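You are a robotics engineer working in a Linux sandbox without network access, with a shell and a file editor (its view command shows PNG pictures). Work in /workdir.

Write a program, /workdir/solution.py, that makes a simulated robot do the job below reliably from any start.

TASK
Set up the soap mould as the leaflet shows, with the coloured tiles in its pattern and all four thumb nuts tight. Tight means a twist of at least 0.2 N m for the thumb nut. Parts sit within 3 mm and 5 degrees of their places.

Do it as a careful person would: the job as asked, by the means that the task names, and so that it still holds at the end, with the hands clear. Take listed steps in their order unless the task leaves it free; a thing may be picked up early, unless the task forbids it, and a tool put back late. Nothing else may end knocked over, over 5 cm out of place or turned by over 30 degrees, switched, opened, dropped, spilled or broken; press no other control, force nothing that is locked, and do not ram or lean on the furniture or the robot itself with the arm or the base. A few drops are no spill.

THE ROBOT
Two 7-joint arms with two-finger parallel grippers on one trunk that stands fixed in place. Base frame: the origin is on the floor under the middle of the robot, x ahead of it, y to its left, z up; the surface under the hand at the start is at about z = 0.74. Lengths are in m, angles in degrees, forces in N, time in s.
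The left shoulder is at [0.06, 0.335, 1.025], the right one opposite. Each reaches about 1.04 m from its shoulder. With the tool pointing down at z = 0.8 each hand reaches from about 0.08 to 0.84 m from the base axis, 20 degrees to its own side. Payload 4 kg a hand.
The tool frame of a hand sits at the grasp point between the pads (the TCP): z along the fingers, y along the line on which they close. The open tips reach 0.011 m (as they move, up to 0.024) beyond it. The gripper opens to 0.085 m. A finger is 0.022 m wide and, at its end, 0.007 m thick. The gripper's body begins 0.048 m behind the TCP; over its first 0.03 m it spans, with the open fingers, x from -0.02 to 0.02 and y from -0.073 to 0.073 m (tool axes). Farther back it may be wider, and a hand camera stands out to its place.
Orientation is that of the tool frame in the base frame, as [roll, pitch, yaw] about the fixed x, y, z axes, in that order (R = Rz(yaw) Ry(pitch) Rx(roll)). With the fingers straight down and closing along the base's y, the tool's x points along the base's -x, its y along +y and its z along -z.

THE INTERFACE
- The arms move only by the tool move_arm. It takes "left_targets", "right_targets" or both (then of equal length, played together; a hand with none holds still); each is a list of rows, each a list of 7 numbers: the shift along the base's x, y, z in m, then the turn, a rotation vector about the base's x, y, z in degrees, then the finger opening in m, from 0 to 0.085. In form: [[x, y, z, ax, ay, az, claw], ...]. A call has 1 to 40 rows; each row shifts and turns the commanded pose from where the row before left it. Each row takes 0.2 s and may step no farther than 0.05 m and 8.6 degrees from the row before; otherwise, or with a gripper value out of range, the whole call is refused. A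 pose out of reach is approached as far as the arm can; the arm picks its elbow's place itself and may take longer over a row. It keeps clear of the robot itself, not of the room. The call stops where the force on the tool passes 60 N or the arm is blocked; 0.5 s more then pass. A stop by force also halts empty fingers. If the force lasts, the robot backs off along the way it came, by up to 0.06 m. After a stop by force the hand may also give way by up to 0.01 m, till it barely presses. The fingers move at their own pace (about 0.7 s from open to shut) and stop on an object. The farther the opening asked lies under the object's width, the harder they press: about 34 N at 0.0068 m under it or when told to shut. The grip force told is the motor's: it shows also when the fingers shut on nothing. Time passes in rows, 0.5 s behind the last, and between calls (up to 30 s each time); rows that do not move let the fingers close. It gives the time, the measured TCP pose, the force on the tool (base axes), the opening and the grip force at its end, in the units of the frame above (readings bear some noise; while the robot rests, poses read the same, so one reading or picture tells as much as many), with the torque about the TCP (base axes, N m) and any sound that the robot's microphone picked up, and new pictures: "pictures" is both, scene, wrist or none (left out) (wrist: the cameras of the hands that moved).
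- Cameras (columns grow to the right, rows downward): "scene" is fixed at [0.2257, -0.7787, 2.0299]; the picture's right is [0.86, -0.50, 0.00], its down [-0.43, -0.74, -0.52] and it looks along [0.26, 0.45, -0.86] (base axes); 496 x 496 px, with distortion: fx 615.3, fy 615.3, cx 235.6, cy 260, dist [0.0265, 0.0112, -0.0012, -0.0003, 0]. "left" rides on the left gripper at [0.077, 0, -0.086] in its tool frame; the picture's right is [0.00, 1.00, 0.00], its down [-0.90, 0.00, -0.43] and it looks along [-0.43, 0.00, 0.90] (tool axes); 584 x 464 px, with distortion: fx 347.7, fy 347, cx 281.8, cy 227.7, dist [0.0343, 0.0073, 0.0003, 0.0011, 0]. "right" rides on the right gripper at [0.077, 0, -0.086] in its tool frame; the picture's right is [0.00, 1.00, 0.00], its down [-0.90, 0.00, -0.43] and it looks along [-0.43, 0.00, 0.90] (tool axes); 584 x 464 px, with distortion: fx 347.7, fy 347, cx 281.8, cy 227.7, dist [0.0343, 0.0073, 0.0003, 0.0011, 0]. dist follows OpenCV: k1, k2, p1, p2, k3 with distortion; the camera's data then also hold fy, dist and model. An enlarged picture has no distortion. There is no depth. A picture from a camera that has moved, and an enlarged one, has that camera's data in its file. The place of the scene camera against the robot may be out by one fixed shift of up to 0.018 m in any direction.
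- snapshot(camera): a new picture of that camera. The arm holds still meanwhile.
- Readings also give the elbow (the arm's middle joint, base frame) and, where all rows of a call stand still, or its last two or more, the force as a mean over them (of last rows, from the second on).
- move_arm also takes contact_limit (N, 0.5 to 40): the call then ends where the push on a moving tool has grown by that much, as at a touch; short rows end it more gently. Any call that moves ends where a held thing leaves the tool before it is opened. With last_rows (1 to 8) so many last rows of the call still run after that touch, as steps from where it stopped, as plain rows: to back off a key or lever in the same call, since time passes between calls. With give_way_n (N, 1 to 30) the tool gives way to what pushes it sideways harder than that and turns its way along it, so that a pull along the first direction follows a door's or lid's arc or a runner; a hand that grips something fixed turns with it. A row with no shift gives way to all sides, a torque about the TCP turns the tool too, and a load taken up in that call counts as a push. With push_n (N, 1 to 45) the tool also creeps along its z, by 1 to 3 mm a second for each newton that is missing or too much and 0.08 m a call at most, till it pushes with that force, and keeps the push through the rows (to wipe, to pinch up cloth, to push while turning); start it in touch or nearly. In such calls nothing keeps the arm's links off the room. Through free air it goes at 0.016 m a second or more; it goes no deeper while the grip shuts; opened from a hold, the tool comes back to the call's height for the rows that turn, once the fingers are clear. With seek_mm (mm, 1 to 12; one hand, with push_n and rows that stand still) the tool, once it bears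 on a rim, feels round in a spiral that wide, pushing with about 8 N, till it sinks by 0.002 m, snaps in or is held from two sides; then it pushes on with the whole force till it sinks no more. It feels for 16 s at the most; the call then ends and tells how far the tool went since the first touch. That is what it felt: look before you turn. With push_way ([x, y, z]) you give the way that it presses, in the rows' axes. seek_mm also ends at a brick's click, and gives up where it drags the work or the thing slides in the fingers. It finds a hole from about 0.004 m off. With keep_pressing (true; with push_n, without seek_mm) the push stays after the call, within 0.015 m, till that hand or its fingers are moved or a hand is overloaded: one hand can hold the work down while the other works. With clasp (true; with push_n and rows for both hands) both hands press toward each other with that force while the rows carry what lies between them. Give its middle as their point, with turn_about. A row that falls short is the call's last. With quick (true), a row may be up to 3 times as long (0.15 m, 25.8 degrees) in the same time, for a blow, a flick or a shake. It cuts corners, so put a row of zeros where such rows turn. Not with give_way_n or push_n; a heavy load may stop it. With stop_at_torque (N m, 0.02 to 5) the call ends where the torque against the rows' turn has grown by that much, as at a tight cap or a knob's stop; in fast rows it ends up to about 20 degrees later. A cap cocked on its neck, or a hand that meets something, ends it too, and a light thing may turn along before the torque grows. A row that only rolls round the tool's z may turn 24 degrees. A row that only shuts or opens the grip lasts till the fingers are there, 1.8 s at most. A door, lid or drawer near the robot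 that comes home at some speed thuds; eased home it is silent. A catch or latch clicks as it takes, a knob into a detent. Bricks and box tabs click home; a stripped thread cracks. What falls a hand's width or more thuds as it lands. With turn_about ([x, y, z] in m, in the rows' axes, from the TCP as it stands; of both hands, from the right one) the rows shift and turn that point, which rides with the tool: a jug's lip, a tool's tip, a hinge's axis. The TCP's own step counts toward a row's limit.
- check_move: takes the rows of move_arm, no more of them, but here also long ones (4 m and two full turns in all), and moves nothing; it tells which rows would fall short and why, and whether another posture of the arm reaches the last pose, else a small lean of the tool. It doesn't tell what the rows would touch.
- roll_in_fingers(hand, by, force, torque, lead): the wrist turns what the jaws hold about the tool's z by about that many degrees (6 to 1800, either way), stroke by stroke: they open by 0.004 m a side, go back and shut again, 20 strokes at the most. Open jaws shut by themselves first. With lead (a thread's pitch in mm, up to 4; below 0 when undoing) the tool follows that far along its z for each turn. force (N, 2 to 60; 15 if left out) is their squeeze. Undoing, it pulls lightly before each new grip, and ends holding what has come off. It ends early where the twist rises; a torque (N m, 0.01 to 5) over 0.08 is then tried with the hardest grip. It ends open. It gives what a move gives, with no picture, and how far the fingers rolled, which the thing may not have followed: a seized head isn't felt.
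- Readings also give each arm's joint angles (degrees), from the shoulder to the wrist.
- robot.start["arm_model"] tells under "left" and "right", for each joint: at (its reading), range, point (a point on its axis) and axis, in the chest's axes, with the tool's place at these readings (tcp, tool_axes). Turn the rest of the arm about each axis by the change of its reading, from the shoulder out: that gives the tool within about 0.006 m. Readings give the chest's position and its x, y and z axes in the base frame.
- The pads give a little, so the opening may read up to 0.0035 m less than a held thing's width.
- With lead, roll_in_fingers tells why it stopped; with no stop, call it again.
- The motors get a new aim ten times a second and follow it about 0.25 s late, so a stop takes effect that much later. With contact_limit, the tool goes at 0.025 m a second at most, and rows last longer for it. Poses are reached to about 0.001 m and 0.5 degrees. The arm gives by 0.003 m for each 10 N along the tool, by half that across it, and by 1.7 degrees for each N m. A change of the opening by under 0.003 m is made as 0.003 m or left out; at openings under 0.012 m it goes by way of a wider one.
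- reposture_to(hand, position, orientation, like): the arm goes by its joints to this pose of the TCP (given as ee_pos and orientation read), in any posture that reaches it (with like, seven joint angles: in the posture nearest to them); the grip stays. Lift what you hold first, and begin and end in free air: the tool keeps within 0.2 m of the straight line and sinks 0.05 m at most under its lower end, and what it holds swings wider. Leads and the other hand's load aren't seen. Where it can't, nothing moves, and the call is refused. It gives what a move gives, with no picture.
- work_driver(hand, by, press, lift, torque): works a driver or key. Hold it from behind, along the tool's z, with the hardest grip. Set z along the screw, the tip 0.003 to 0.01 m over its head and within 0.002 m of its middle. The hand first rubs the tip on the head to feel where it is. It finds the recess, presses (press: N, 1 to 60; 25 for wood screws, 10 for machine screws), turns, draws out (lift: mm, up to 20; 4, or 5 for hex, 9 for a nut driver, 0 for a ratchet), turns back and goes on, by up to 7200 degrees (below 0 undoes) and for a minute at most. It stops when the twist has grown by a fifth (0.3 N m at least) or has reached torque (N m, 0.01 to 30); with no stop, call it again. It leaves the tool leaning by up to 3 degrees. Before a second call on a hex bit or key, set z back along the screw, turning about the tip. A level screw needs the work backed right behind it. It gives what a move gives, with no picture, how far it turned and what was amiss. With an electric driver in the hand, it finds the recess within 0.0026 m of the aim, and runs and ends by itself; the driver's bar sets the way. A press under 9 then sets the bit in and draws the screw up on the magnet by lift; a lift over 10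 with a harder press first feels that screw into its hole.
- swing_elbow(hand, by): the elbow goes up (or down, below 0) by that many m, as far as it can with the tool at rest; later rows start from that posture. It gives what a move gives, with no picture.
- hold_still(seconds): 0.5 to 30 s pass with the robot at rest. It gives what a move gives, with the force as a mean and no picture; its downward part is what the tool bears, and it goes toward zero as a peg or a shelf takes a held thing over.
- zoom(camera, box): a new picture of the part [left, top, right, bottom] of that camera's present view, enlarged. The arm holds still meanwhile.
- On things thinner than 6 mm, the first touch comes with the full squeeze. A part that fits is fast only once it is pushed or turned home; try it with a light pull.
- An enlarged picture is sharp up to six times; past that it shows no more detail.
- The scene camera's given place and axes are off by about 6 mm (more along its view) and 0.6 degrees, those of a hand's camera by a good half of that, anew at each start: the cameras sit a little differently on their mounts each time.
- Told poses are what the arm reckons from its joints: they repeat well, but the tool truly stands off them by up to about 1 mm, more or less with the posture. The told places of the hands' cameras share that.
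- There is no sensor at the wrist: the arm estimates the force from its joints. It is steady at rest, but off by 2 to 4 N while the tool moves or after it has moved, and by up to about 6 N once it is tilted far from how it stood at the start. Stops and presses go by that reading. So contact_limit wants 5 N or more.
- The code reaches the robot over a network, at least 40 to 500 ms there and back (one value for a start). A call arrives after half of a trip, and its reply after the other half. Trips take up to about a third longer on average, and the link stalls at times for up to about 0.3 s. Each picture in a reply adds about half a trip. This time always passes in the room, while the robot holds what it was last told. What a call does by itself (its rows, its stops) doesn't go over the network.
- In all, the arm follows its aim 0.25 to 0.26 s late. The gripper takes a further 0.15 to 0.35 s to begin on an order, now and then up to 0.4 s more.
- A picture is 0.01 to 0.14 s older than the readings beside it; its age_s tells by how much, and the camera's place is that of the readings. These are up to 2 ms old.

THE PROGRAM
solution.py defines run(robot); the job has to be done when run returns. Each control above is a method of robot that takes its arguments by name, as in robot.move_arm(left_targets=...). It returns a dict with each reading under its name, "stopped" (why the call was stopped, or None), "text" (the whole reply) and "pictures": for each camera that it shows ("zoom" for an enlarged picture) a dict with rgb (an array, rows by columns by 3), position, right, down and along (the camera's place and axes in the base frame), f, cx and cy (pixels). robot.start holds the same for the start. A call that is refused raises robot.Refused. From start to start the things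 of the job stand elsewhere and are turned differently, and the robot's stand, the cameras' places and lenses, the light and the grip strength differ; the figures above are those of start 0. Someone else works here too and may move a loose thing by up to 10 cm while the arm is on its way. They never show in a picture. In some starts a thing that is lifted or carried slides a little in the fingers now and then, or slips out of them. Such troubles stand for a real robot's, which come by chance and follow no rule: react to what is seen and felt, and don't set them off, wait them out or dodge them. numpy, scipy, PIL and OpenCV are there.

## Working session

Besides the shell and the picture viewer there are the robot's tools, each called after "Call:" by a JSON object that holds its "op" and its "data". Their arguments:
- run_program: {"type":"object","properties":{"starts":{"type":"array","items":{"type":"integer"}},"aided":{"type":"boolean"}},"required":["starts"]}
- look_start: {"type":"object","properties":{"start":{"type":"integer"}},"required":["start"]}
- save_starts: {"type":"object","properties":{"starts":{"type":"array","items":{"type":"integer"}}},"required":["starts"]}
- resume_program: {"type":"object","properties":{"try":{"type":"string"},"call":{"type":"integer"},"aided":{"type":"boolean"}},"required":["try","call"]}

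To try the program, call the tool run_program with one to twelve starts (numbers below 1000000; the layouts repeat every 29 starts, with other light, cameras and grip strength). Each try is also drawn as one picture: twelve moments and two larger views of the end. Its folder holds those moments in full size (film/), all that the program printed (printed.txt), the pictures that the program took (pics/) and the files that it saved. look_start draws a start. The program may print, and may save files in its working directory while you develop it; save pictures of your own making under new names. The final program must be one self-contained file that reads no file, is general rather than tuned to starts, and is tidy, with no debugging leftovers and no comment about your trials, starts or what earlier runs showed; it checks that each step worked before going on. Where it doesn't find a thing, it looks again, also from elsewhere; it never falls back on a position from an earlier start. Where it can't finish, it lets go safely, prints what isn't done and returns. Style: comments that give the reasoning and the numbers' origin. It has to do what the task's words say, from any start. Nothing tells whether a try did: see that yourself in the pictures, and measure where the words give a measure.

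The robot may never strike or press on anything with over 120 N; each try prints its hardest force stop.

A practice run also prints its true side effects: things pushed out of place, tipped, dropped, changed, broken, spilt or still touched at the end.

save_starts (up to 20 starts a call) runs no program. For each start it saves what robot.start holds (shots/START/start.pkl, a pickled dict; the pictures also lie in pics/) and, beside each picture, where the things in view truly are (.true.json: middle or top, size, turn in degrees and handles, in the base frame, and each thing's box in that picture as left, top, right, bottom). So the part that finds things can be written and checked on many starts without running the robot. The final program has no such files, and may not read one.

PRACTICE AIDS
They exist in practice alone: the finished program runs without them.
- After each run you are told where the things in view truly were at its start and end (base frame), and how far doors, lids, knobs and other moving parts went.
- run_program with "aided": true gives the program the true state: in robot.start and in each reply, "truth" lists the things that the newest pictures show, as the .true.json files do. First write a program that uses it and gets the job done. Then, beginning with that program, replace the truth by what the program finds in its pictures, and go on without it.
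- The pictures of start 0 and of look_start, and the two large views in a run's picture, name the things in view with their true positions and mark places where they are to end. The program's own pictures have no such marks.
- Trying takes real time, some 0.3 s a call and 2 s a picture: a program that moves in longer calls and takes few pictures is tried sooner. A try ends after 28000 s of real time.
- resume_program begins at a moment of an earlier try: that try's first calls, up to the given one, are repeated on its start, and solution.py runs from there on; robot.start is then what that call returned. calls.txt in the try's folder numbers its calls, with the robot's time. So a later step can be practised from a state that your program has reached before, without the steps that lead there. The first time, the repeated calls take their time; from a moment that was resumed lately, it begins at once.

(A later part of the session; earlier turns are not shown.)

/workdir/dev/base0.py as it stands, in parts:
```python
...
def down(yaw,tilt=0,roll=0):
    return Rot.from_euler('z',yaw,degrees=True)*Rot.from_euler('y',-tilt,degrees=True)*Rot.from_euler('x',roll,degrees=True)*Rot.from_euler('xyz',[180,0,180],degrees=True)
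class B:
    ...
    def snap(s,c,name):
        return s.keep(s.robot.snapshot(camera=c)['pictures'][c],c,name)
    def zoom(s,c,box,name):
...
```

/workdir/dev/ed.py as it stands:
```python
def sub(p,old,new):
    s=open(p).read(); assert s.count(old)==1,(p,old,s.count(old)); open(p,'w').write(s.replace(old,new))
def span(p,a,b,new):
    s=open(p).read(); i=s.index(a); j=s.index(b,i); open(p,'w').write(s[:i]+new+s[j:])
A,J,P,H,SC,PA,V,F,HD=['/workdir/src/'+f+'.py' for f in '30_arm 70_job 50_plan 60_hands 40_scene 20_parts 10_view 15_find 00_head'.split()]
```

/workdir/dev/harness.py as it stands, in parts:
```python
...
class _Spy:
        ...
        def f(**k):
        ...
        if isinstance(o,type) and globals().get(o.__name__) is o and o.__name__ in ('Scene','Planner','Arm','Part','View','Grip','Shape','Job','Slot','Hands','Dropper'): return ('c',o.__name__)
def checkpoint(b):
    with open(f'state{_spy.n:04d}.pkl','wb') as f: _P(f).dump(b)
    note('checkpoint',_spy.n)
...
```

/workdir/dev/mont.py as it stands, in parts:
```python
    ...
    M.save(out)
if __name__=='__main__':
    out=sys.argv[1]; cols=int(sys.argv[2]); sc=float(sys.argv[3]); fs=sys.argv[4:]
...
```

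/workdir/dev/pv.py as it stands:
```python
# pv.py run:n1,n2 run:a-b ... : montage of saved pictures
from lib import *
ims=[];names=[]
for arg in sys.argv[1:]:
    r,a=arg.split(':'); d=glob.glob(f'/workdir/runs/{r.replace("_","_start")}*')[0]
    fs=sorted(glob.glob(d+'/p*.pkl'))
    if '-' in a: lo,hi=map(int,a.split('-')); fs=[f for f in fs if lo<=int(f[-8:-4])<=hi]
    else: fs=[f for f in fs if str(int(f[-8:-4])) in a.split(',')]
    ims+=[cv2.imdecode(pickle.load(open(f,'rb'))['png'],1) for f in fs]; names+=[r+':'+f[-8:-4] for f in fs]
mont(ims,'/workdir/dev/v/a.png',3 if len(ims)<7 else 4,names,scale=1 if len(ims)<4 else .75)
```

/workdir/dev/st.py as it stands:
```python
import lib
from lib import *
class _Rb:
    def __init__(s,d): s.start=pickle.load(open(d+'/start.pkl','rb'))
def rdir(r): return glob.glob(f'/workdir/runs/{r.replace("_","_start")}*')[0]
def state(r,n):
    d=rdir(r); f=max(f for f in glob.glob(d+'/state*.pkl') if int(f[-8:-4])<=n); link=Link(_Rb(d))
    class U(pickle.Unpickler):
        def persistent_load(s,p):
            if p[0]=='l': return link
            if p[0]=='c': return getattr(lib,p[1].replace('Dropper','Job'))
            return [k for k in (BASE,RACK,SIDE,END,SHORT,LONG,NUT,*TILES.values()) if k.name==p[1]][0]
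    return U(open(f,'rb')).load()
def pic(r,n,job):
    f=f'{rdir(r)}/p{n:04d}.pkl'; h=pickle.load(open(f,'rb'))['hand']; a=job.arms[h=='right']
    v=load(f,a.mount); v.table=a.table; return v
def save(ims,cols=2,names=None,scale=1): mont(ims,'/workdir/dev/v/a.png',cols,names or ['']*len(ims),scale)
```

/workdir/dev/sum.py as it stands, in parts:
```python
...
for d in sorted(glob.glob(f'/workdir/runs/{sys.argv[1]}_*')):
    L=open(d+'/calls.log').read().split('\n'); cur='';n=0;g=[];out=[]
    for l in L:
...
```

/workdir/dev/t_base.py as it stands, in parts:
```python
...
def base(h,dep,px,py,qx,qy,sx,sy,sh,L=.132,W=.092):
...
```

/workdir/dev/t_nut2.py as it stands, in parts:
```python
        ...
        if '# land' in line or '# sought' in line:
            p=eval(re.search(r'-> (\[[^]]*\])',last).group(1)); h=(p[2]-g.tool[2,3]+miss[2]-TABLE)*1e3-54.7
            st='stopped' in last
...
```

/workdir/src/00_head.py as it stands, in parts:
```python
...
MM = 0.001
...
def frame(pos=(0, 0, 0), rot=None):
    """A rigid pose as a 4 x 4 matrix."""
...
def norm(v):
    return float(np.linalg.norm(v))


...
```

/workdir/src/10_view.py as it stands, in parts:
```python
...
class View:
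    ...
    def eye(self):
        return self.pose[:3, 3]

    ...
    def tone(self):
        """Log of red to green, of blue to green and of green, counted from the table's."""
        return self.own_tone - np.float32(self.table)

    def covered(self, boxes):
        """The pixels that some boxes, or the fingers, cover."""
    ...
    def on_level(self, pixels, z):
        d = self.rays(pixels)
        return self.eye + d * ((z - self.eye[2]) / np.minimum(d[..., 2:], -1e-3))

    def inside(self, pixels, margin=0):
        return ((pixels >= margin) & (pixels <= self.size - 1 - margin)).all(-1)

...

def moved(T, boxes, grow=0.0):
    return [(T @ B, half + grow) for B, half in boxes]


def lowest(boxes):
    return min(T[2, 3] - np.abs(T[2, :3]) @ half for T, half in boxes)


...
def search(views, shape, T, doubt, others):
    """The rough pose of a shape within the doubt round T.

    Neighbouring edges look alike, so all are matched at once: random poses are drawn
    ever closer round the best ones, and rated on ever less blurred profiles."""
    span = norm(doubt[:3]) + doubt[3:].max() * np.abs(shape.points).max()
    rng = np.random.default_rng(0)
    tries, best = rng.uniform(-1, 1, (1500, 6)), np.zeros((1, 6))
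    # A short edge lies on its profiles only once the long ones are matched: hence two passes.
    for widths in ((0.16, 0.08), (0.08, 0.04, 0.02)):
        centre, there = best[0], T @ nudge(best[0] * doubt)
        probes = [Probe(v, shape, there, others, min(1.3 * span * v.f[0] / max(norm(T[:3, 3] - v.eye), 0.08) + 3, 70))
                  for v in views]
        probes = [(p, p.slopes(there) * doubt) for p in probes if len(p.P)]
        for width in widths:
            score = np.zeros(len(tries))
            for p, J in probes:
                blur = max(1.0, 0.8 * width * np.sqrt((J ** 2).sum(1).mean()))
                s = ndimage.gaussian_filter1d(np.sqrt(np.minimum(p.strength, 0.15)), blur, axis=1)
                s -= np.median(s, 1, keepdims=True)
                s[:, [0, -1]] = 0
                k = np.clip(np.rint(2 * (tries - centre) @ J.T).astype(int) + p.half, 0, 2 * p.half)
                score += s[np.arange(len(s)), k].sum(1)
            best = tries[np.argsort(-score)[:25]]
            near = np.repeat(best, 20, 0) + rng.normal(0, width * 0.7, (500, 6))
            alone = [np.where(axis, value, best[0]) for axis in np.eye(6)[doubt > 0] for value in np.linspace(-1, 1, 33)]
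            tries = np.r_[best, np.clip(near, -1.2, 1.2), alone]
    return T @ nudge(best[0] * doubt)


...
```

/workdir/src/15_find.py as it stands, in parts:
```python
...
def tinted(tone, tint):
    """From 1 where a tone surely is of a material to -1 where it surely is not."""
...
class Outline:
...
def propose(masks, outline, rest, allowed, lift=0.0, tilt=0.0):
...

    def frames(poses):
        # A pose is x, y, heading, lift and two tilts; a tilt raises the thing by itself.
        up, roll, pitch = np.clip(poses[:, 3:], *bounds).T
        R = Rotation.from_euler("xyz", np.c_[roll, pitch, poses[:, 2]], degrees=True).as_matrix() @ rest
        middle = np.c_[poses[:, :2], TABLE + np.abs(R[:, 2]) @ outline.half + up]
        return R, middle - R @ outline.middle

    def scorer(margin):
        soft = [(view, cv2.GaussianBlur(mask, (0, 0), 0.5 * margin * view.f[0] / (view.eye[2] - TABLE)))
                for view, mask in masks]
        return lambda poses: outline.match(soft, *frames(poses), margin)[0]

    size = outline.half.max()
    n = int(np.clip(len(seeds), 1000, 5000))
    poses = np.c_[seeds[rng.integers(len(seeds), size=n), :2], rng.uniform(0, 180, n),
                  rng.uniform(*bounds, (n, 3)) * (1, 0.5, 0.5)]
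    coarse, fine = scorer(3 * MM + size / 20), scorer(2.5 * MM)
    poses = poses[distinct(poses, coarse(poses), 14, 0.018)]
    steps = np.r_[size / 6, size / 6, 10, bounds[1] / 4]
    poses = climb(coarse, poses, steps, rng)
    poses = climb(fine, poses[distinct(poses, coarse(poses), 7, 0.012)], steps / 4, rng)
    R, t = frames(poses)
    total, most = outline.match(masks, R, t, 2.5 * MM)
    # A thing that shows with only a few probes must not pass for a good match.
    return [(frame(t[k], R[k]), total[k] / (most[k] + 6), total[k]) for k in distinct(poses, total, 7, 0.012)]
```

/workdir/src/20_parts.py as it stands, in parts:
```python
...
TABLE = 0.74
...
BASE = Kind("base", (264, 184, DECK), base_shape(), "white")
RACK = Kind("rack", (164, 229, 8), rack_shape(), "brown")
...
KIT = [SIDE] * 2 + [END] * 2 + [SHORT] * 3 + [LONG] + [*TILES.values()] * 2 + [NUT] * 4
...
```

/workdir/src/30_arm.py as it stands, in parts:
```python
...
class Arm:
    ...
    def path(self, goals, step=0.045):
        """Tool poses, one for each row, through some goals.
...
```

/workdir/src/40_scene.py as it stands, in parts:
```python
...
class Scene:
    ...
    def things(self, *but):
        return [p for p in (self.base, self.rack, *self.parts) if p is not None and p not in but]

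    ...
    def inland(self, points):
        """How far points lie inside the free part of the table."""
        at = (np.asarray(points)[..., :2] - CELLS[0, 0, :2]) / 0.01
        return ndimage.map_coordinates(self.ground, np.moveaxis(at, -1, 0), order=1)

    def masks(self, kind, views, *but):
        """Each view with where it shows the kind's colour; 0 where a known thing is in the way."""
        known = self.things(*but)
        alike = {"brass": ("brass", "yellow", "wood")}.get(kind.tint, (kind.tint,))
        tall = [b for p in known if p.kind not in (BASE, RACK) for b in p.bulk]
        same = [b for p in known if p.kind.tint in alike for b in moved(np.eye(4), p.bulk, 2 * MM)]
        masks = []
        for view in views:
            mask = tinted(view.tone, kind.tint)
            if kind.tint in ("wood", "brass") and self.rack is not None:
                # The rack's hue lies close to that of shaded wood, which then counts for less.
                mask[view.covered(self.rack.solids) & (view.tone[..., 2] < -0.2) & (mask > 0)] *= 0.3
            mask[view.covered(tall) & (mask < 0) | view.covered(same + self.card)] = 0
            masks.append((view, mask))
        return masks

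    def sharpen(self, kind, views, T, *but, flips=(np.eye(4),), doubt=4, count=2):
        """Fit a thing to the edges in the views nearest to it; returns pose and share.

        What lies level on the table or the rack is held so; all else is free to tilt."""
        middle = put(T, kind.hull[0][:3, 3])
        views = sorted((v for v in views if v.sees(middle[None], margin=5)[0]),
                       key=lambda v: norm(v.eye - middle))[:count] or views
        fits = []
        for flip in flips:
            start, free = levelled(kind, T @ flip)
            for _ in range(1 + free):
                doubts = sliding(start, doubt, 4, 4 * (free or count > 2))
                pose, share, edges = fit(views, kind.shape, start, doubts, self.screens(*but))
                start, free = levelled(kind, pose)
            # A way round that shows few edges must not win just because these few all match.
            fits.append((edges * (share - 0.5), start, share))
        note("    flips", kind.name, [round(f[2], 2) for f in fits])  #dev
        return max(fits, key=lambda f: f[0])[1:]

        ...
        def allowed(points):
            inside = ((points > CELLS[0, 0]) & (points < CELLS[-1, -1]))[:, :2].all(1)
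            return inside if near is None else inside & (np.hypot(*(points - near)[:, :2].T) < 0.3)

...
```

```bash
cd /workdir; dev/ev 025_57 284 380; dev/ev 025_64 426 470; cd dev; python - <<'E'
from st import *
import glob
def lastn(r,k,upto=9999):
    fs=[int(f[-8:-4]) for f in sorted(glob.glob(rdir(r)+'/p*.pkl')) if int(f[-8:-4])<=upto]; return fs[-k:]
for r in (57,64,77,90,94,98,99,101,105): print(r,lastn(f'025_{r}',7))
E
```

```text
284  ===== DROP end board 0.4971 [0.77, 0.16, 0.88] [201.83, -160.06, 136.09]
284  TROUBLE dropped
291  found end board 0.7895 1.0 [0.76, 0.16, 0.76]
298  inspect end board [-0.01, -7.96, -8.0, -0.0, -0.0, 0.3] 0.9903 [0.0, -0.0, 1.0, 0.74]
298  inspect end board [-0.05, -0.06, -0.0, -0.0, 0.0, -0.14] 0.9928 [0.0, -0.0, 1.0, 0.74]
298  ===== pick end board left 0 True 0.01
300  sight [-0.07, 0.7, -0.0, -0.0, 0.0, -0.2] [1.0]
303  grip 0.0101 [0.71, 0.22, -0.29, -0.0, 0.12, 0.01]
304  set down end board [0.54, 0.14, 0.74] 30.0
310  stands [0.68, -0.93, 0.0, 0.0, 0.0, 0.43] 1.0
310  ===== pick end board right 0 True 0.01
313  sight [-0.21, -0.53, 0.0, 0.0, 0.0, -0.3] [0.93]
316  grip 0.0101 [-0.1, -0.32, -0.36, 0.0, 0.1, -0.27]
326  bottom False 0.6012 [-3.1, 1.3, 4.9]
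332  seated end board [-0.28, 0.04, -1.05, 1.05, 0.59, 0.2] 0.9836 183
340  inspect end board [-0.65, -0.14, 0.1, 0.32, 0.69, -0.04] 0.9949 [0.0063, -0.0033, 1.0, 0.7589]
340  inspect end board [0.0, -0.0, 0.0, -0.01, -0.01, 0.0] 0.9899 [0.0064, -0.0035, 1.0, 0.7589]
340  ===== pick short divider left 0 True 0.004
342  sight [0.5, 1.07, 0.0, 0.0, 0.0, -0.02] [0.99]
345  grip 0.0039 [1.24, 0.42, 0.02, -0.0, -0.2, -0.04]
346  set down short divider [0.54, 0.14, 0.74] 30.0
352  stands [-5.63, -3.11, 0.0, 0.0, 0.0, 0.2] 0.6829
359  found short divider 0.8205 0.9617 [0.75, 0.15, 0.75]
367  found short divider 0.923 1.0 [0.54, 0.14, 0.74]
367  ===== pick end board left 0 True 0.01
369  sight [0.56, 0.76, 0.0, -0.0, 0.0, -0.16] [0.99]
372  grip 0.0152 [-0.26, 0.88, -1.95, 0.5, 0.1, 0.56]
373  TROUBLE the end board is not between the fingers
426  ===== DROP thumb nut 0.1157 [0.52, -0.19, 0.8] [-197.32, 121.02, 64.4]
426  TROUBLE dropped
436  found thumb nut 0.9074 0.9735 [0.52, -0.18, 0.74]
436  ===== pick thumb nut right 0 True 0.026
438  sight [-1.47, 0.1, 0.0, 0.0, 0.0, 0.0] [0.84]
441  grip 0.0149 [0.5, -0.16, 0.11, -0.1, 0.0, -0.16]
442  TROUBLE the thumb nut is not between the fingers
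450  found thumb nut 0.6177 0.9205 [0.49, -0.19, 0.74]
450  ===== pick thumb nut right 0 True 0.026
452  sight [-1.62, 1.39, 0.0, 0.0, 0.0, 0.0] [0.88]
455  grip 0.0149 [0.28, -0.32, -0.49, 0.2, -0.1, 0.15]
456  TROUBLE the thumb nut is not between the fingers
464  found thumb nut 0.5924 0.9267 [0.49, -0.18, 0.74]
464  ===== pick thumb nut right 0 True 0.026
466  sight [1.38, 0.48, 0.0, 0.0, 0.0, 0.0] [0.87]
469  grip 0.0149 [-0.07, 0.66, 0.21, -0.0, 0.0, -0.06]
470  TROUBLE the thumb nut is not between the fingers
57 [483, 485, 488, 491, 493, 496, 498]
64 [490, 493, 495, 503, 505, 508, 510]
77 [417, 419, 425, 438, 440, 446, 457]
90 [579, 581, 583, 586, 588, 590, 593]
94 [1128, 1130, 1132, 1135, 1138, 1140, 1143]
98 [643, 645, 647, 650, 652, 655, 658]
99 [506, 508, 510, 512, 514, 517, 519]
101 [440, 442, 452, 454, 464, 466, 476]
105 [526, 528, 530, 533, 535, 538, 541]
```

```bash
cd /workdir/dev; python pv.py 025_57:287,291,298,336,340,352 025_64:431,436,438,446,450,452
```

```text
(no output)
```

View /workdir/dev/v/a.png

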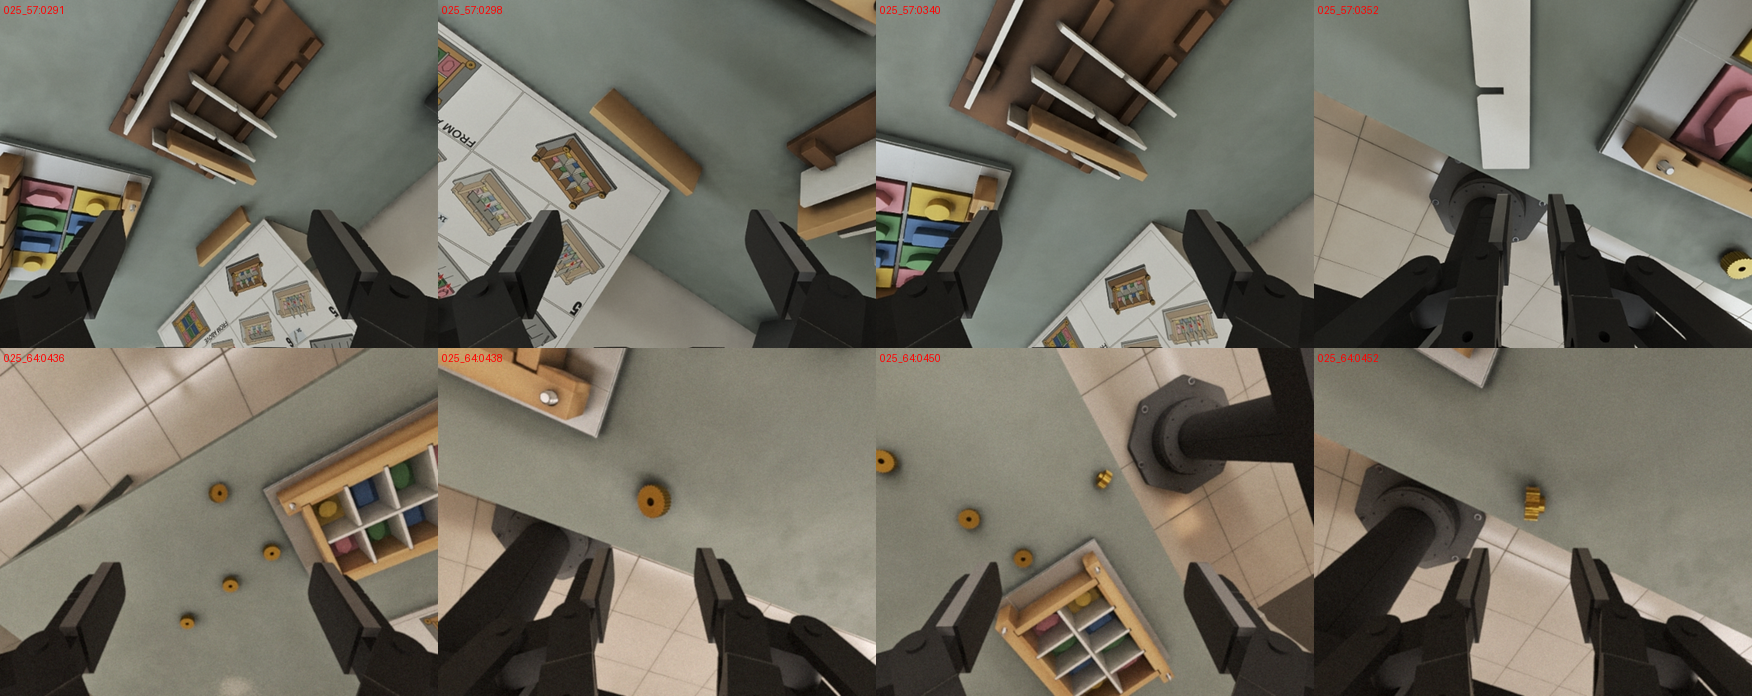

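```bash
cd /workdir; dev/ev 025_77 326 425 110| grep -v "sight\|# grip"; echo; dev/ev 025_90 336 480 110 | grep -v "sight\|# grip"|head -40; cd dev; python pv.py 025_77:329-342 025_90:588-593 025_94:283-288
```

```text
326  ===== DROP short divider 1.0292 [0.68, -0.15, 0.85] [-46.27, 0.0, 113.91]
326  TROUBLE dropped
334  found short divider 0.6914 0.6391 [0.86, -0.11, 0.74]
334  ===== pick short divider right 24 True 0.004
340  grip 0.0041 [0.44, -0.08, -0.04, -0.21, -0.0, 0.24]
347  bottom True 40.93 [1.7, -0.4, 0.9]
347  TROUBLE the short divider does not go in
347  set down short divider [0.52, -0.18, 0.74] 60.0
354  stands [-0.45, -0.98, 0.0, 0.0, 0.0, 0.14] 0.9697
354  ===== pick short divider right 0 True 0.004
359  grip 0.0041 [-0.07, 0.34, -0.38, 0.2, 0.3, 0.23]
369  bottom True 40.3 [1.6, 0.5, 0.7]
369  TROUBLE the short divider does not go in
369  set down short divider [0.52, -0.18, 0.74] 60.0
375  stands [-0.83, 0.3, 0.0, 0.0, 0.0, 0.0] 0.9811
375  ===== pick short divider right 0 True 0.004
380  grip 0.0041 [0.45, 0.11, 0.12, 0.1, 0.2, -0.18]
390  bottom True 40.2 [0.5, 0.7, 0.2]
390  TROUBLE the short divider does not go in
390  set down short divider [0.52, -0.18, 0.74] 60.0
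396  stands [-1.13, 0.45, 0.0, 0.0, 0.0, 0.27] 1.0
396  ===== pick short divider right 0 True 0.004
401  grip 0.0041 [0.67, -0.1, 0.02, 0.0, -0.5, 0.07]
411  bottom True 40.0 [-0.2, 0.4, 1.3]
411  TROUBLE the short divider does not go in
411  set down short divider [0.52, -0.18, 0.74] 60.0
417  stands [-0.22, -1.08, 0.0, 0.0, 0.0, 0.17] 0.9626
417  ===== pick short divider right 0 True 0.004
422  grip 0.0041 [-0.25, 0.26, 0.32, -0.4, -0.1, -0.1]

336  TROUBLE the short divider slipped out of the left hand
343  found short divider 0.481 0.8226 [0.36, -0.01, 0.74]
343  ===== pick short divider left 0 True 0.004
348  grip 0.0041 [-0.06, 0.67, -0.78, 0.4, 0.0, 0.06]
350  TROUBLE the short divider slipped out of the left hand
358  found short divider 0.8072 0.9568 [0.67, 0.22, 0.75]
358  ===== pick short divider left 0 True 0.004
363  grip 0.0041 [0.62, 0.52, 0.42, -0.1, 0.2, -0.14]
375  bottom True 5.1 [1.2, 0.3, 1.7]
380  seated short divider [0.58, 0.62, 0.04, 0.41, -0.58, 0.38] 0.9958 236
388  inspect short divider [-1.07, -0.11, -0.21, -0.03, 0.3, 0.16] 0.8874 [-0.0007, 0.1235, 0.9923, 0.7497]
388  inspect short divider [0.03, -0.0, -0.01, 0.0, -0.02, 0.0] 0.8919 [-0.0003, 0.1235, 0.9923, 0.7497]
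388  ===== pick short divider left 0 True 0.004
393  grip 0.0041 [-0.2, 0.14, -0.57, 0.1, -0.12, 0.12]
402  bottom True 41.82 [2.2, -0.4, 1.2]
402  TROUBLE the short divider does not go in
402  set down short divider [0.48, 0.18, 0.74] 30.0
408  stands [0.36, -0.04, 0.0, 0.0, 0.0, 0.22] 0.9863
408  ===== pick short divider left 0 True 0.004
414  grip 0.0041 [-0.12, 0.15, 0.02, 0.2, -0.1, -0.32]
421  bottom True 33.61 [1.9, -0.7, 1.2]
421  TROUBLE the short divider does not go in
421  set down short divider [0.48, 0.18, 0.74] 30.0
427  stands [5.27, 1.66, 0.0, 0.0, 0.0, -0.39] 1.0
427  ===== pick short divider left 0 True 0.004
432  grip 0.0041 [0.52, 0.59, -0.48, 0.3, -0.2, -0.09]
442  bottom True 29.6 [3.0, -2.2, 0.9]
442  TROUBLE the short divider does not go in
442  set down short divider [0.48, 0.18, 0.74] 30.0
448  stands [-6.39, -1.33, 0.0, 0.0, 0.0, 5.34] 0.4966
456  found short divider 0.9125 0.994 [0.47, 0.18, 0.74]
464  inspect short divider [-7.41, 4.86, 40.19, -176.79, 0.54, 0.37] 0.5011 [0.006, 0.9984, -0.0562, 0.7371]
464  inspect short divider [-0.3, -0.14, -0.08, 0.23, -0.05, 0.1] 0.4989 [0.0078, 0.9982, -0.0603, 0.737]
471  found short divider 0 0 True
471  found short divider 0 0 True
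```

View /workdir/dev/v/a.png

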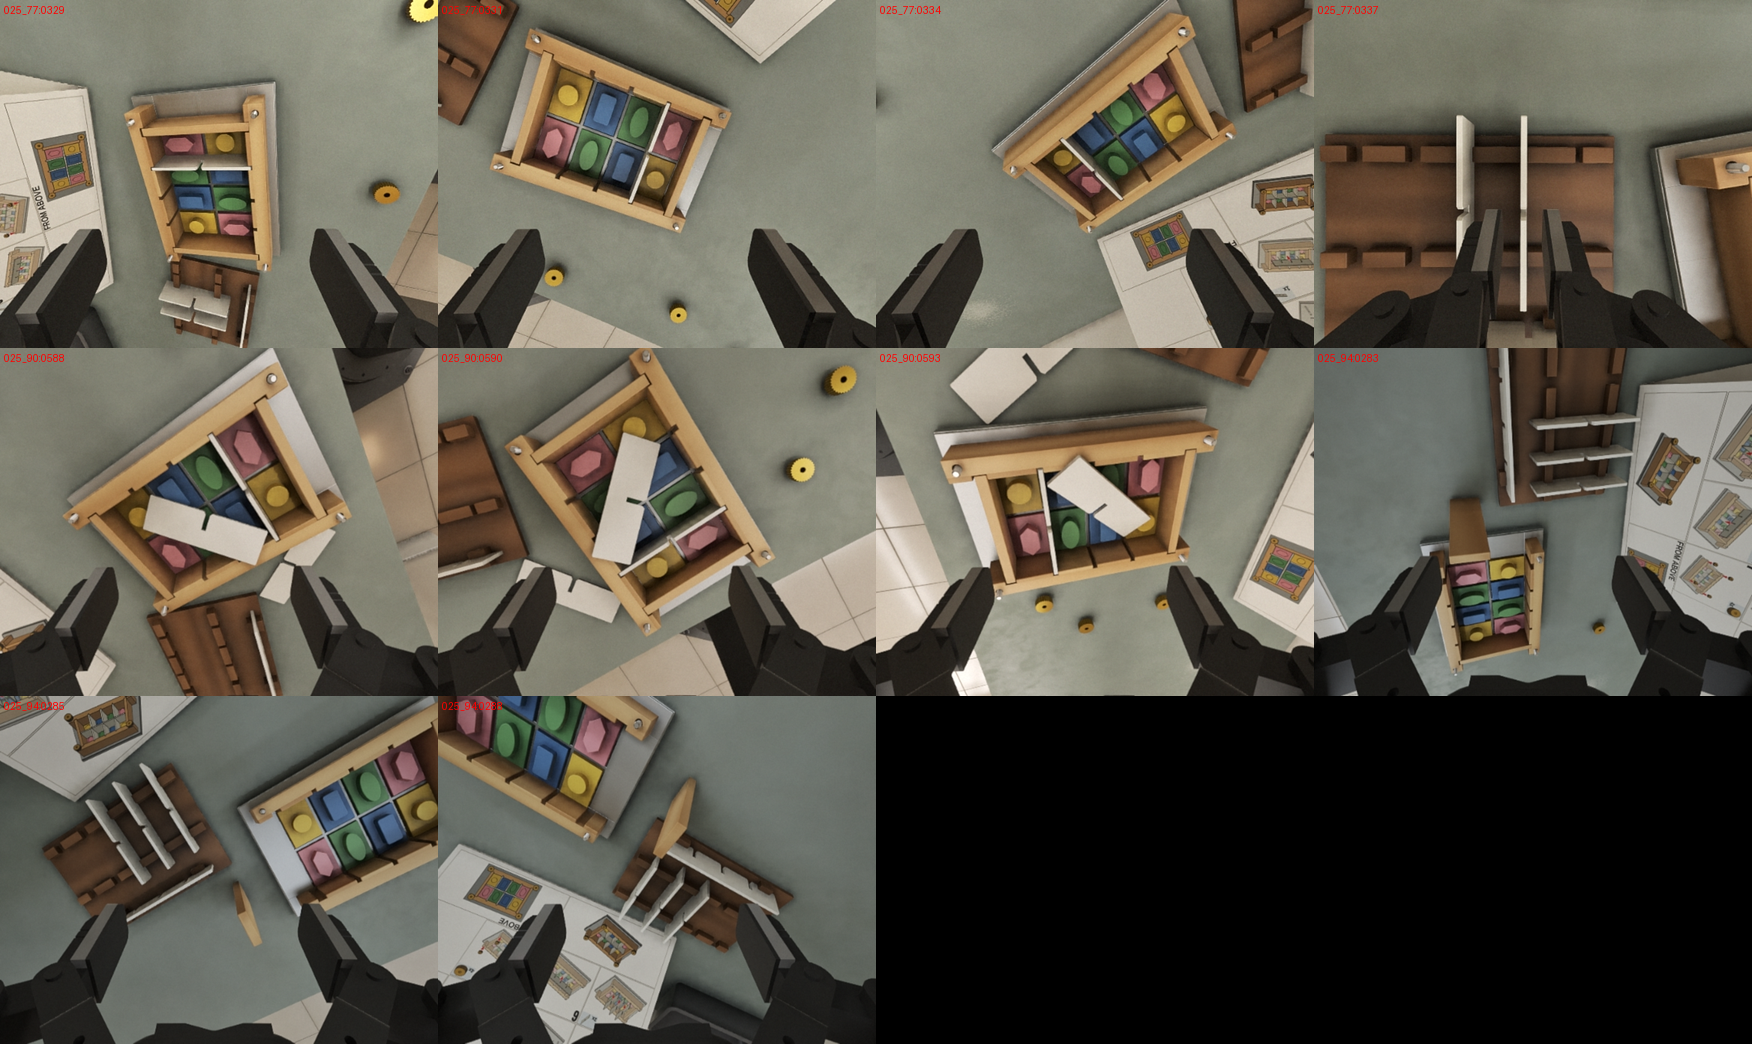

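```bash
cd /workdir; for a in "98 316 420" "99 266 340" "101 163 215" "105 231 260"; do set -- $a; echo $1; dev/ev 025_$1 $2 $3 110| grep -v "sight\|# grip" | head -16; done; cd dev; python pv.py 025_98:319-324 025_99:269-274 025_101:166-171 025_105:234-239
```

```text
98
316  TROUBLE the short divider slipped out of the left hand
323  found short divider 0.7155 0.9896 [0.63, 0.23, 0.76]
323  ===== pick short divider left 0 True 0.004
328  grip 0.004 [-0.22, 0.56, 0.02, -0.0, 0.3, 0.13]
339  bottom False 0.4026 [1.2, 1.0, 4.6]
344  seated short divider [0.68, 0.05, -0.42, 0.4, -0.19, -0.09] 0.9952 210
344  ===== pick short divider left 0 True 0.004
349  grip 0.004 [0.38, -0.14, -0.18, 0.2, -0.1, 0.07]
353  ===== DROP short divider 0.919 [0.59, -0.05, 0.88] [-0.33, 1.2, 136.4]
353  TROUBLE dropped
362  found short divider 0.4996 0.7946 [0.36, -0.24, 0.74]
376  found short divider 0.5054 0.5635 [0.55, 0.65, 0.74]
386  found short divider 0.6489 0.72 [0.36, -0.18, 0.78]
393  inspect short divider [0.39, -0.94, 40.05, 176.31, -0.64, -0.58] 0.4799 [0.0063, -0.0645, 0.9979, 0.7399]
393  inspect short divider [1.9, -0.13, 0.15, -0.28, -0.27, -0.1] 0.4702 [0.0111, -0.0694, 0.9975, 0.7401]
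400  found short divider 0.4513 0.6087 [0.22, -0.03, 0.75]
99
266  ===== DROP end board 0.9557 [0.54, 0.16, 0.88] [94.88, -0.36, 136.8]
266  TROUBLE dropped
273  found end board 0.5397 0.7424 [0.53, 0.14, 0.82]
287  found end board 0.5725 0.7432 [0.51, 0.01, 0.82]
295  inspect end board [-3.93, -0.91, -9.61, 10.49, -9.77, 2.58] 0.816 [0.3429, 0.9291, 0.1386, 0.8109]
295  inspect end board [-0.16, 0.87, 0.03, 1.85, 0.06, 0.57] 0.8267 [0.3519, 0.9297, 0.1089, 0.8117]
295  ===== pick end board left 0 False 0.04
301  grip 0.0 [0.33, -0.17, -0.49, -0.22, -0.2, -0.04]
302  TROUBLE the end board is not between the fingers
310  found end board 0 0 True
310  found end board 0.5473 0.6321 [0.53, 0.12, 0.81]
324  found end board 0 0 True
324  found end board 0.4397 0.5906 [0.48, -0.0, 0.8]
335  found end board 0 0 True
335  found end board 0.4832 0.7463 [0.54, 0.1, 0.78]
335  TROUBLE the end board is nowhere to be seen
101
163  ===== DROP grooved side 1.0717 [0.45, -0.07, 0.86] [-0.24, 70.21, 115.8]
163  TROUBLE dropped
172  found grooved side 0.8038 0.8848 [0.46, -0.07, 0.78]
172  ===== pick grooved side right 12 True 0.02
177  grip 0.02 [0.09, -0.39, -0.85, -0.25, 0.1, -0.25]
178  set down grooved side [0.4, -0.26, 0.74] 90.0
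185  stands [0.3, -0.95, 0.0, 0.0, 0.0, -0.01] 0.9314
185  ===== pick grooved side right 0 True 0.02
191  grip 0.02 [0.29, -0.66, 0.3, -0.1, 0.3, 0.2]
192  set down grooved side [0.4, -0.26, 0.74] 90.0
199  stands [0.73, 0.15, 0.0, 0.0, 0.0, 0.2] 0.9784
199  ===== pick grooved side right 0 True 0.02
205  grip 0.02 [-0.05, 0.48, 0.0, -0.1, -0.1, -0.19]
206  set down grooved side [0.4, -0.26, 0.74] 90.0
213  stands [-0.02, -0.94, 0.0, 0.0, 0.0, 0.05] 0.9568
213  ===== pick grooved side right 0 True 0.02
105
231  ===== DROP grooved side 0.6024 [0.6, 0.08, 0.88] [195.56, 12.34, 141.6]
231  TROUBLE dropped
240  found grooved side 0 0 True
253  found grooved side 0.6464 0.5837 [0.61, -0.0, 0.82]
```

View /workdir/dev/v/a.png

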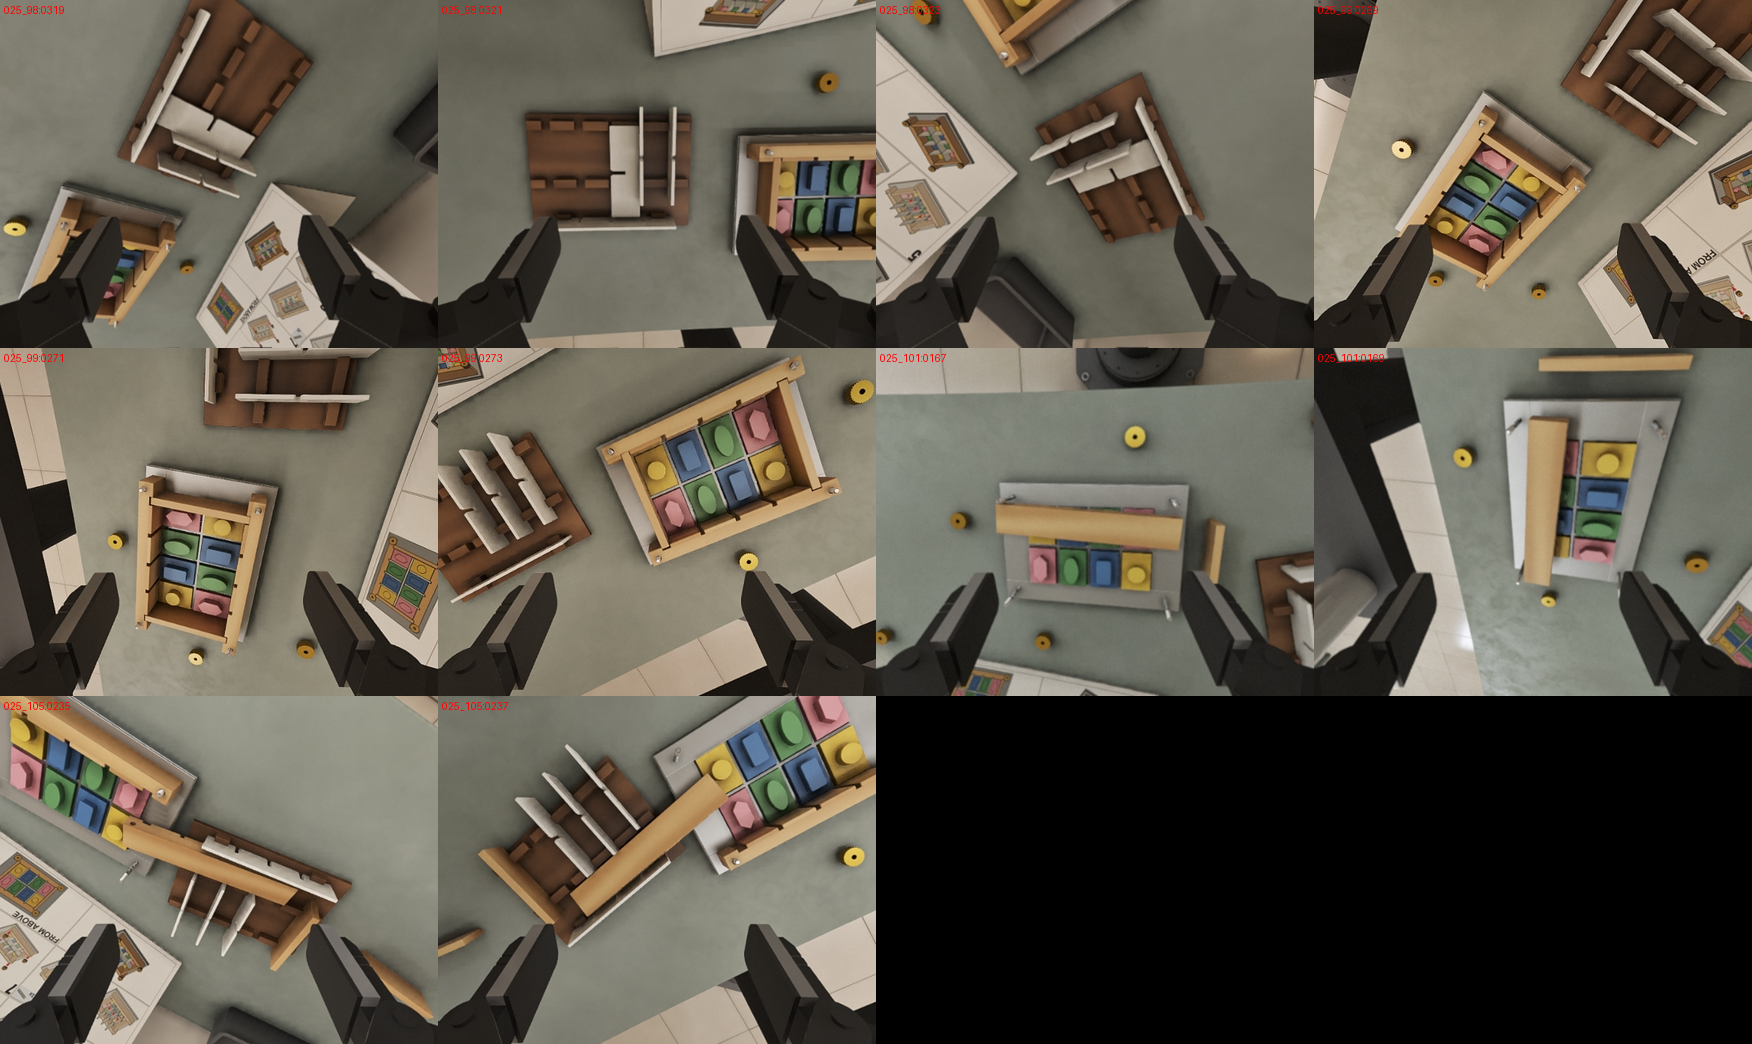

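```bash
cd /workdir
cd dev; cat > drops.py <<'E'
from st import *
import re
KINDS={k.name:k for k in KIT}
def events():
    out=[]
    for d in sorted(glob.glob('/workdir/runs/02[45]_*')+glob.glob('/workdir/runs/02[6-9]_*')):
        r=os.path.basename(d).replace('start',''); n=0; ev=None; pickat=None
        for l in open(d+'/calls.log'):
            if l[0].isdigit():
                n=int(l.split()[0]); last=l
                if ev and 'snapshot' in l and len(ev['pics'])<3: ev['pics'].append(n)
                continue
            if 'checkpoint' in l: first=None
            if '===== pick' in l: kind=[k for k in KINDS if k in l][0]
            if '# grip' in l:
                pickat=np.array(eval(re.search(r'-> (\[[^]]*\])',last).group(1)))
                if first is None: first=pickat
            if 'TROUBLE dropped' in l or 'slipped out' in l:
                ev=dict(run=r,n=n,kind=kind,pick=first,at=np.array(eval(re.search(r'-> (\[[^]]*\])',last).group(1))),pics=[],nat='slipped' in l); out.append(ev)
    return out
def setup(e):
    job=state(e['run'],e['n']); k=KINDS[e['kind']]
    part=min((p for p in job.parts if p.kind is k and p.seat is None),key=lambda p:norm((p.middle-e['pick'])[:2]))
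    part.state='fallen'; part.pose=frame(e['at'])
    return job,part,[pic(e['run'],n,job) for n in e['pics']]
if __name__=='__main__':
    E=events()
    for i,e in enumerate(E): print(i,e['run'],e['n'],e['kind'],'NAT'*e['nat'],e['at'].round(2) if e['nat'] else '',round(norm((e['at']-e['pick'])[:2]),2) if e['nat'] else '',end=' | ')
E
python drops.py; cd ..; dev/lg 025_57 348 351 150; dev/lg 025_90 443 447 150; dev/lg 025_90 423 426 150
```

```text
0 024_67 142 yellow tile NAT [ 0.56 -0.21  0.89] 0.4 | 1 024_67 240 end board NAT [0.6 0.1 0.8] 0.0 | 2 024_74 190 grooved side NAT [0.57 0.38 0.9 ] 0.06 | 3 024_74 236 grooved side NAT [0.58 0.36 0.89] 0.01 | 4 024_74 525 thumb nut NAT [ 0.48 -0.12  0.89] 0.36 | 5 025_101 163 grooved side    | 6 025_105 108 pink tile    | 7 025_105 231 grooved side    | 8 025_56 25 yellow tile    | 9 025_56 236 end board    | 10 025_56 259 end board NAT [0.73 0.28 0.9 ] 0.29 | 11 025_56 346 end board NAT [ 0.43 -0.06  0.88] 0.18 | 12 025_56 414 short divider NAT [0.62 0.23 0.81] 0.0 | 13 025_56 452 short divider    | 14 025_57 284 end board    | 15 025_64 61 green tile    | 16 025_64 340 short divider    | 17 025_64 426 thumb nut    | 18 025_77 326 short divider    | 19 025_90 126 blue tile NAT [ 0.56 -0.3   0.89] 0.0 | 20 025_90 176 grooved side NAT [0.46 0.27 0.9 ] 0.03 | 21 025_90 336 short divider NAT [0.52 0.03 0.9 ] 0.21 | 22 025_90 350 short divider NAT [0.66 0.19 0.9 ] 0.02 | 23 025_92 190 grooved side    | 24 025_92 302 end board    | 25 025_92 434 short divider    | 26 025_94 138 blue tile    | 27 025_94 280 end board    | 28 025_95 238 end board    | 29 025_95 328 short divider    | 30 025_95 511 thumb nut    | 31 025_98 215 end board    | 32 025_98 316 short divider NAT [0.66 0.21 0.9 ] 0.05 | 33 025_98 353 short divider    | 34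 025_99 266 end board    | 348 t=641.9 {left: 2} -> [0.5014, 0.1175, 0.8061] [179.9, -0.3, 29.9] F[0.5, 2.4, 0.8] w0.0039 g38.9  
349 t=644.8 {left: 11, contact_limit: 8} -> [0.5016, 0.1177, 0.7822] [179.9, -0.1, 29.9] F[0.2, 2.3, 1.4] w0.0039 g39.0 stopped in row 11 (left hand):
   # touch [0.36, 0.11, 0.0, -0.1, 0.1, 0.1]
350 t=646.2 {left: 1} -> [0.5015, 0.1177, 0.7821] [180.0, -0.1, 29.9] F[0.0, 2.1, 0.4] w0.0179 g0.0 
351 t=647.4 {left: 3} -> [0.5016, 0.1177, 0.8595] [179.9, -0.1, 29.9] F[0.2, 0.9, 0.3] w0.0179 g0.0  
443 t=952.9 {left: 21} -> [0.4807, 0.1811, 0.8778] [-180.0, 0.1, 29.8] F[2.8, 0.6, -0.7] w0.0041 g27.2 
444 t=954.1 {left: 2} -> [0.4798, 0.1814, 0.8078] [-180.0, 0.0, 29.8] F[2.7, 0.8, 0.1] w0.0041 g27.0  
445 t=957.3 {left: 11, contact_limit: 8} -> [0.4809, 0.1814, 0.7815] [-180.0, -0.3, 29.7] F[1.8, -0.2, 2.0] w0.0041 g26.3 stopped in row 11 (left hand
   # touch [0.96, -0.76, 1.2, -0.0, 0.3, 0.3]
446 t=958.7 {left: 1} -> [0.4807, 0.1813, 0.7815] [-180.0, -0.2, 29.7] F[2.0, -0.2, 1.4] w0.018 g0.0 
447 t=960.1 {left: 3} -> [0.4802, 0.1814, 0.8593] [-180.0, -0.3, 29.7] F[0.6, -0.9, -0.7] w0.018 g0.1  
423 t=911.9 {left: 2} -> [0.4793, 0.1822, 0.8058] [179.9, 0.3, 29.6] F[2.5, -1.0, 0.1] w0.0041 g26.7  
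424 t=914.1 {left: 11, contact_limit: 8} -> [0.4793, 0.1811, 0.7947] [179.9, 0.0, 29.7] F[2.3, -0.9, 1.2] w0.0041 g26.8 stopped in row 7 (left hand): 
   # touch [0.06, -1.3, -12.5, -0.1, -0.0, 0.3]
425 t=915.5 {left: 1} -> [0.4788, 0.182, 0.7956] [179.9, 0.0, 29.7] F[1.6, -0.5, 0.3] w0.018 g0.0 
426 t=916.9 {left: 3} -> [0.4792, 0.182, 0.8586] [179.9, 0.0, 29.7] F[0.2, 0.3, 0.4] w0.018 g0.0  
```

```bash
cd /workdir/dev; cp -r ../src /workdir/dev/src_ctx7a; python - <<'E'
from ed import *
# ---- propose: ray based seeds
span(F,"    rng = np.random.default_rng(0)\n    height = TABLE","    def frames(poses):",'''    rng = np.random.default_rng(0)
    height = TABLE + np.abs(rest[2]) @ outline.half
    # Seeds are lines of sight to the colour, given by where they are at that height and 1 m higher.
    seeds = np.concatenate([np.stack([view.on_level(np.argwhere(mask > 0.5)[::3, ::-1], z) for z in (height, height + 1)], 1)
                            for view, mask in masks])
    seeds = seeds[allowed(seeds[:, 0])]
    if not len(seeds):
        return []
    masks = [(view, mask) for view, mask in masks if view.inside(view.pixels(seeds[::7, 0])).any()]
    bounds = np.array([(0, -tilt, -tilt), (lift, tilt, tilt)])

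''')
span(F,"    size = outline.half.max()\n","    coarse, fine =",'''    size = outline.half.max()
    n = int(np.clip(len(seeds), 1000, 5000)) * (1 + round(tilt / 15))
    poses = np.c_[np.zeros((n, 2)), rng.uniform(0, 180, n), rng.uniform(*bounds, (n, 3)) * rng.uniform(0, 1, (n, 1))]
    low, high = seeds[rng.integers(len(seeds), size=n)].transpose(1, 0, 2)
    R, t = frames(poses)
    poses[:, :2] = (low + (high - low) * ((t + R @ outline.middle)[:, 2:] - height))[:, :2]
''')
span(SC,"    def masks(self","    def sharpen(",'''    def masks(self, kind, views, *but):
        """Each view with where it shows the kind's colour; 0 where a known thing is in the way."""
        known = self.things(*but)
        alike = {"brass": ("brass", "yellow", "wood")}.get(kind.tint, (kind.tint,))
        tiles = [p for p in known if p.kind.tile and p.seat is not None]
        tall = [b for p in known if p.kind not in (BASE, RACK) and p not in tiles for b in p.bulk]
        same = [b for p in known if p.kind.tint in alike and p.kind is not BASE for b in p.bulk]
        masks = []
        for view in views:
            mask = tinted(view.tone, kind.tint)
            if kind.tint in ("wood", "brass") and self.rack is not None:
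                # The rack's hue lies close to that of shaded wood, which then counts for less.
                mask[view.covered(self.rack.solids) & (view.tone[..., 2] < -0.2) & (mask > 0)] *= 0.3
            blind = view.covered(tall) & (mask < 0) | view.covered(grown(same, 2 * MM) + grown(self.card, 6 * MM))
            if self.base in known and BASE.tint in alike:
                on_it = [b for p in self.parts if p.seat is not None for b in grown(p.bulk, -1.5 * MM)]
                blind |= view.covered(grown(self.base.bulk, 2 * MM)) & ~view.covered(on_it)
            if self.ground.any():
                # The floor beside the table is as pale as a divider.
                pixels = np.stack(np.meshgrid(*(np.arange(0, n, 4) for n in view.size)), -1)
                off = np.uint8(self.inland(view.on_level(pixels, TABLE)) < 0.012)
                blind |= cv2.resize(off, view.size, interpolation=cv2.INTER_NEAREST).astype(bool) & (mask > 0)
            mask[blind] = 0
            masks.append((view, mask))
        return masks

''')
sub(V,'''def moved(T, boxes, grow=0.0):
    return [(T @ B, half + grow) for B, half in boxes]
''','''def moved(T, boxes, grow=0.0):
    return [(T @ B, half + grow) for B, half in boxes]


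def grown(boxes, by):
    return moved(np.eye(4), boxes, by)
''')
E
sed -i 's/moved(np.eye(4), \([a-z_.]*\), \([-0-9. *M]*\))/grown(\1, \2)/' ../src/[4-7]*.py; grep -n "np.eye(4), \|grown" ../src/[4-7]*.py | cut -c1-150
cat > t_drop.py <<'E'
from drops import *
import time
E=events()
ims=[];names=[]
for i in map(int,sys.argv[1:]):
    job,part,views=setup(E[i])
    for v,m in job.masks(part.kind,views,part)[:1]:
        im=v.rgb.copy(); im[m>.5]=(255,0,0); im[m==0]*=.45; ims.append(im.astype(np.uint8)[...,::-1]); names.append(f'{i} {part}')
save(ims,4,names,.7)
E
python t_drop.py 7 12 13 16 21 25 29 32 14 5 17 24
```

```text
../src/40_scene.py:53:        return grown(self.card, 8 * MM) + [b for p in near for b in p.bulk]
../src/40_scene.py:57:        return [b for p in self.things(*but) for b in grown(p.solids, -0.15 * MM)]
../src/40_scene.py:102:            blind = view.covered(tall) & (mask < 0) | view.covered(grown(same, 2 * MM) + grown(self.card, 6 * MM))
../src/40_scene.py:104:                on_it = [b for p in self.parts if p.seat is not None for b in grown(p.bulk, -1.5 * MM)]
../src/40_scene.py:105:                blind |= view.covered(grown(self.base.bulk, 2 * MM)) & ~view.covered(on_it)
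../src/70_job.py:321:        self.sight_base([arm.look()], grown(nut.bulk, 5 * MM))
```

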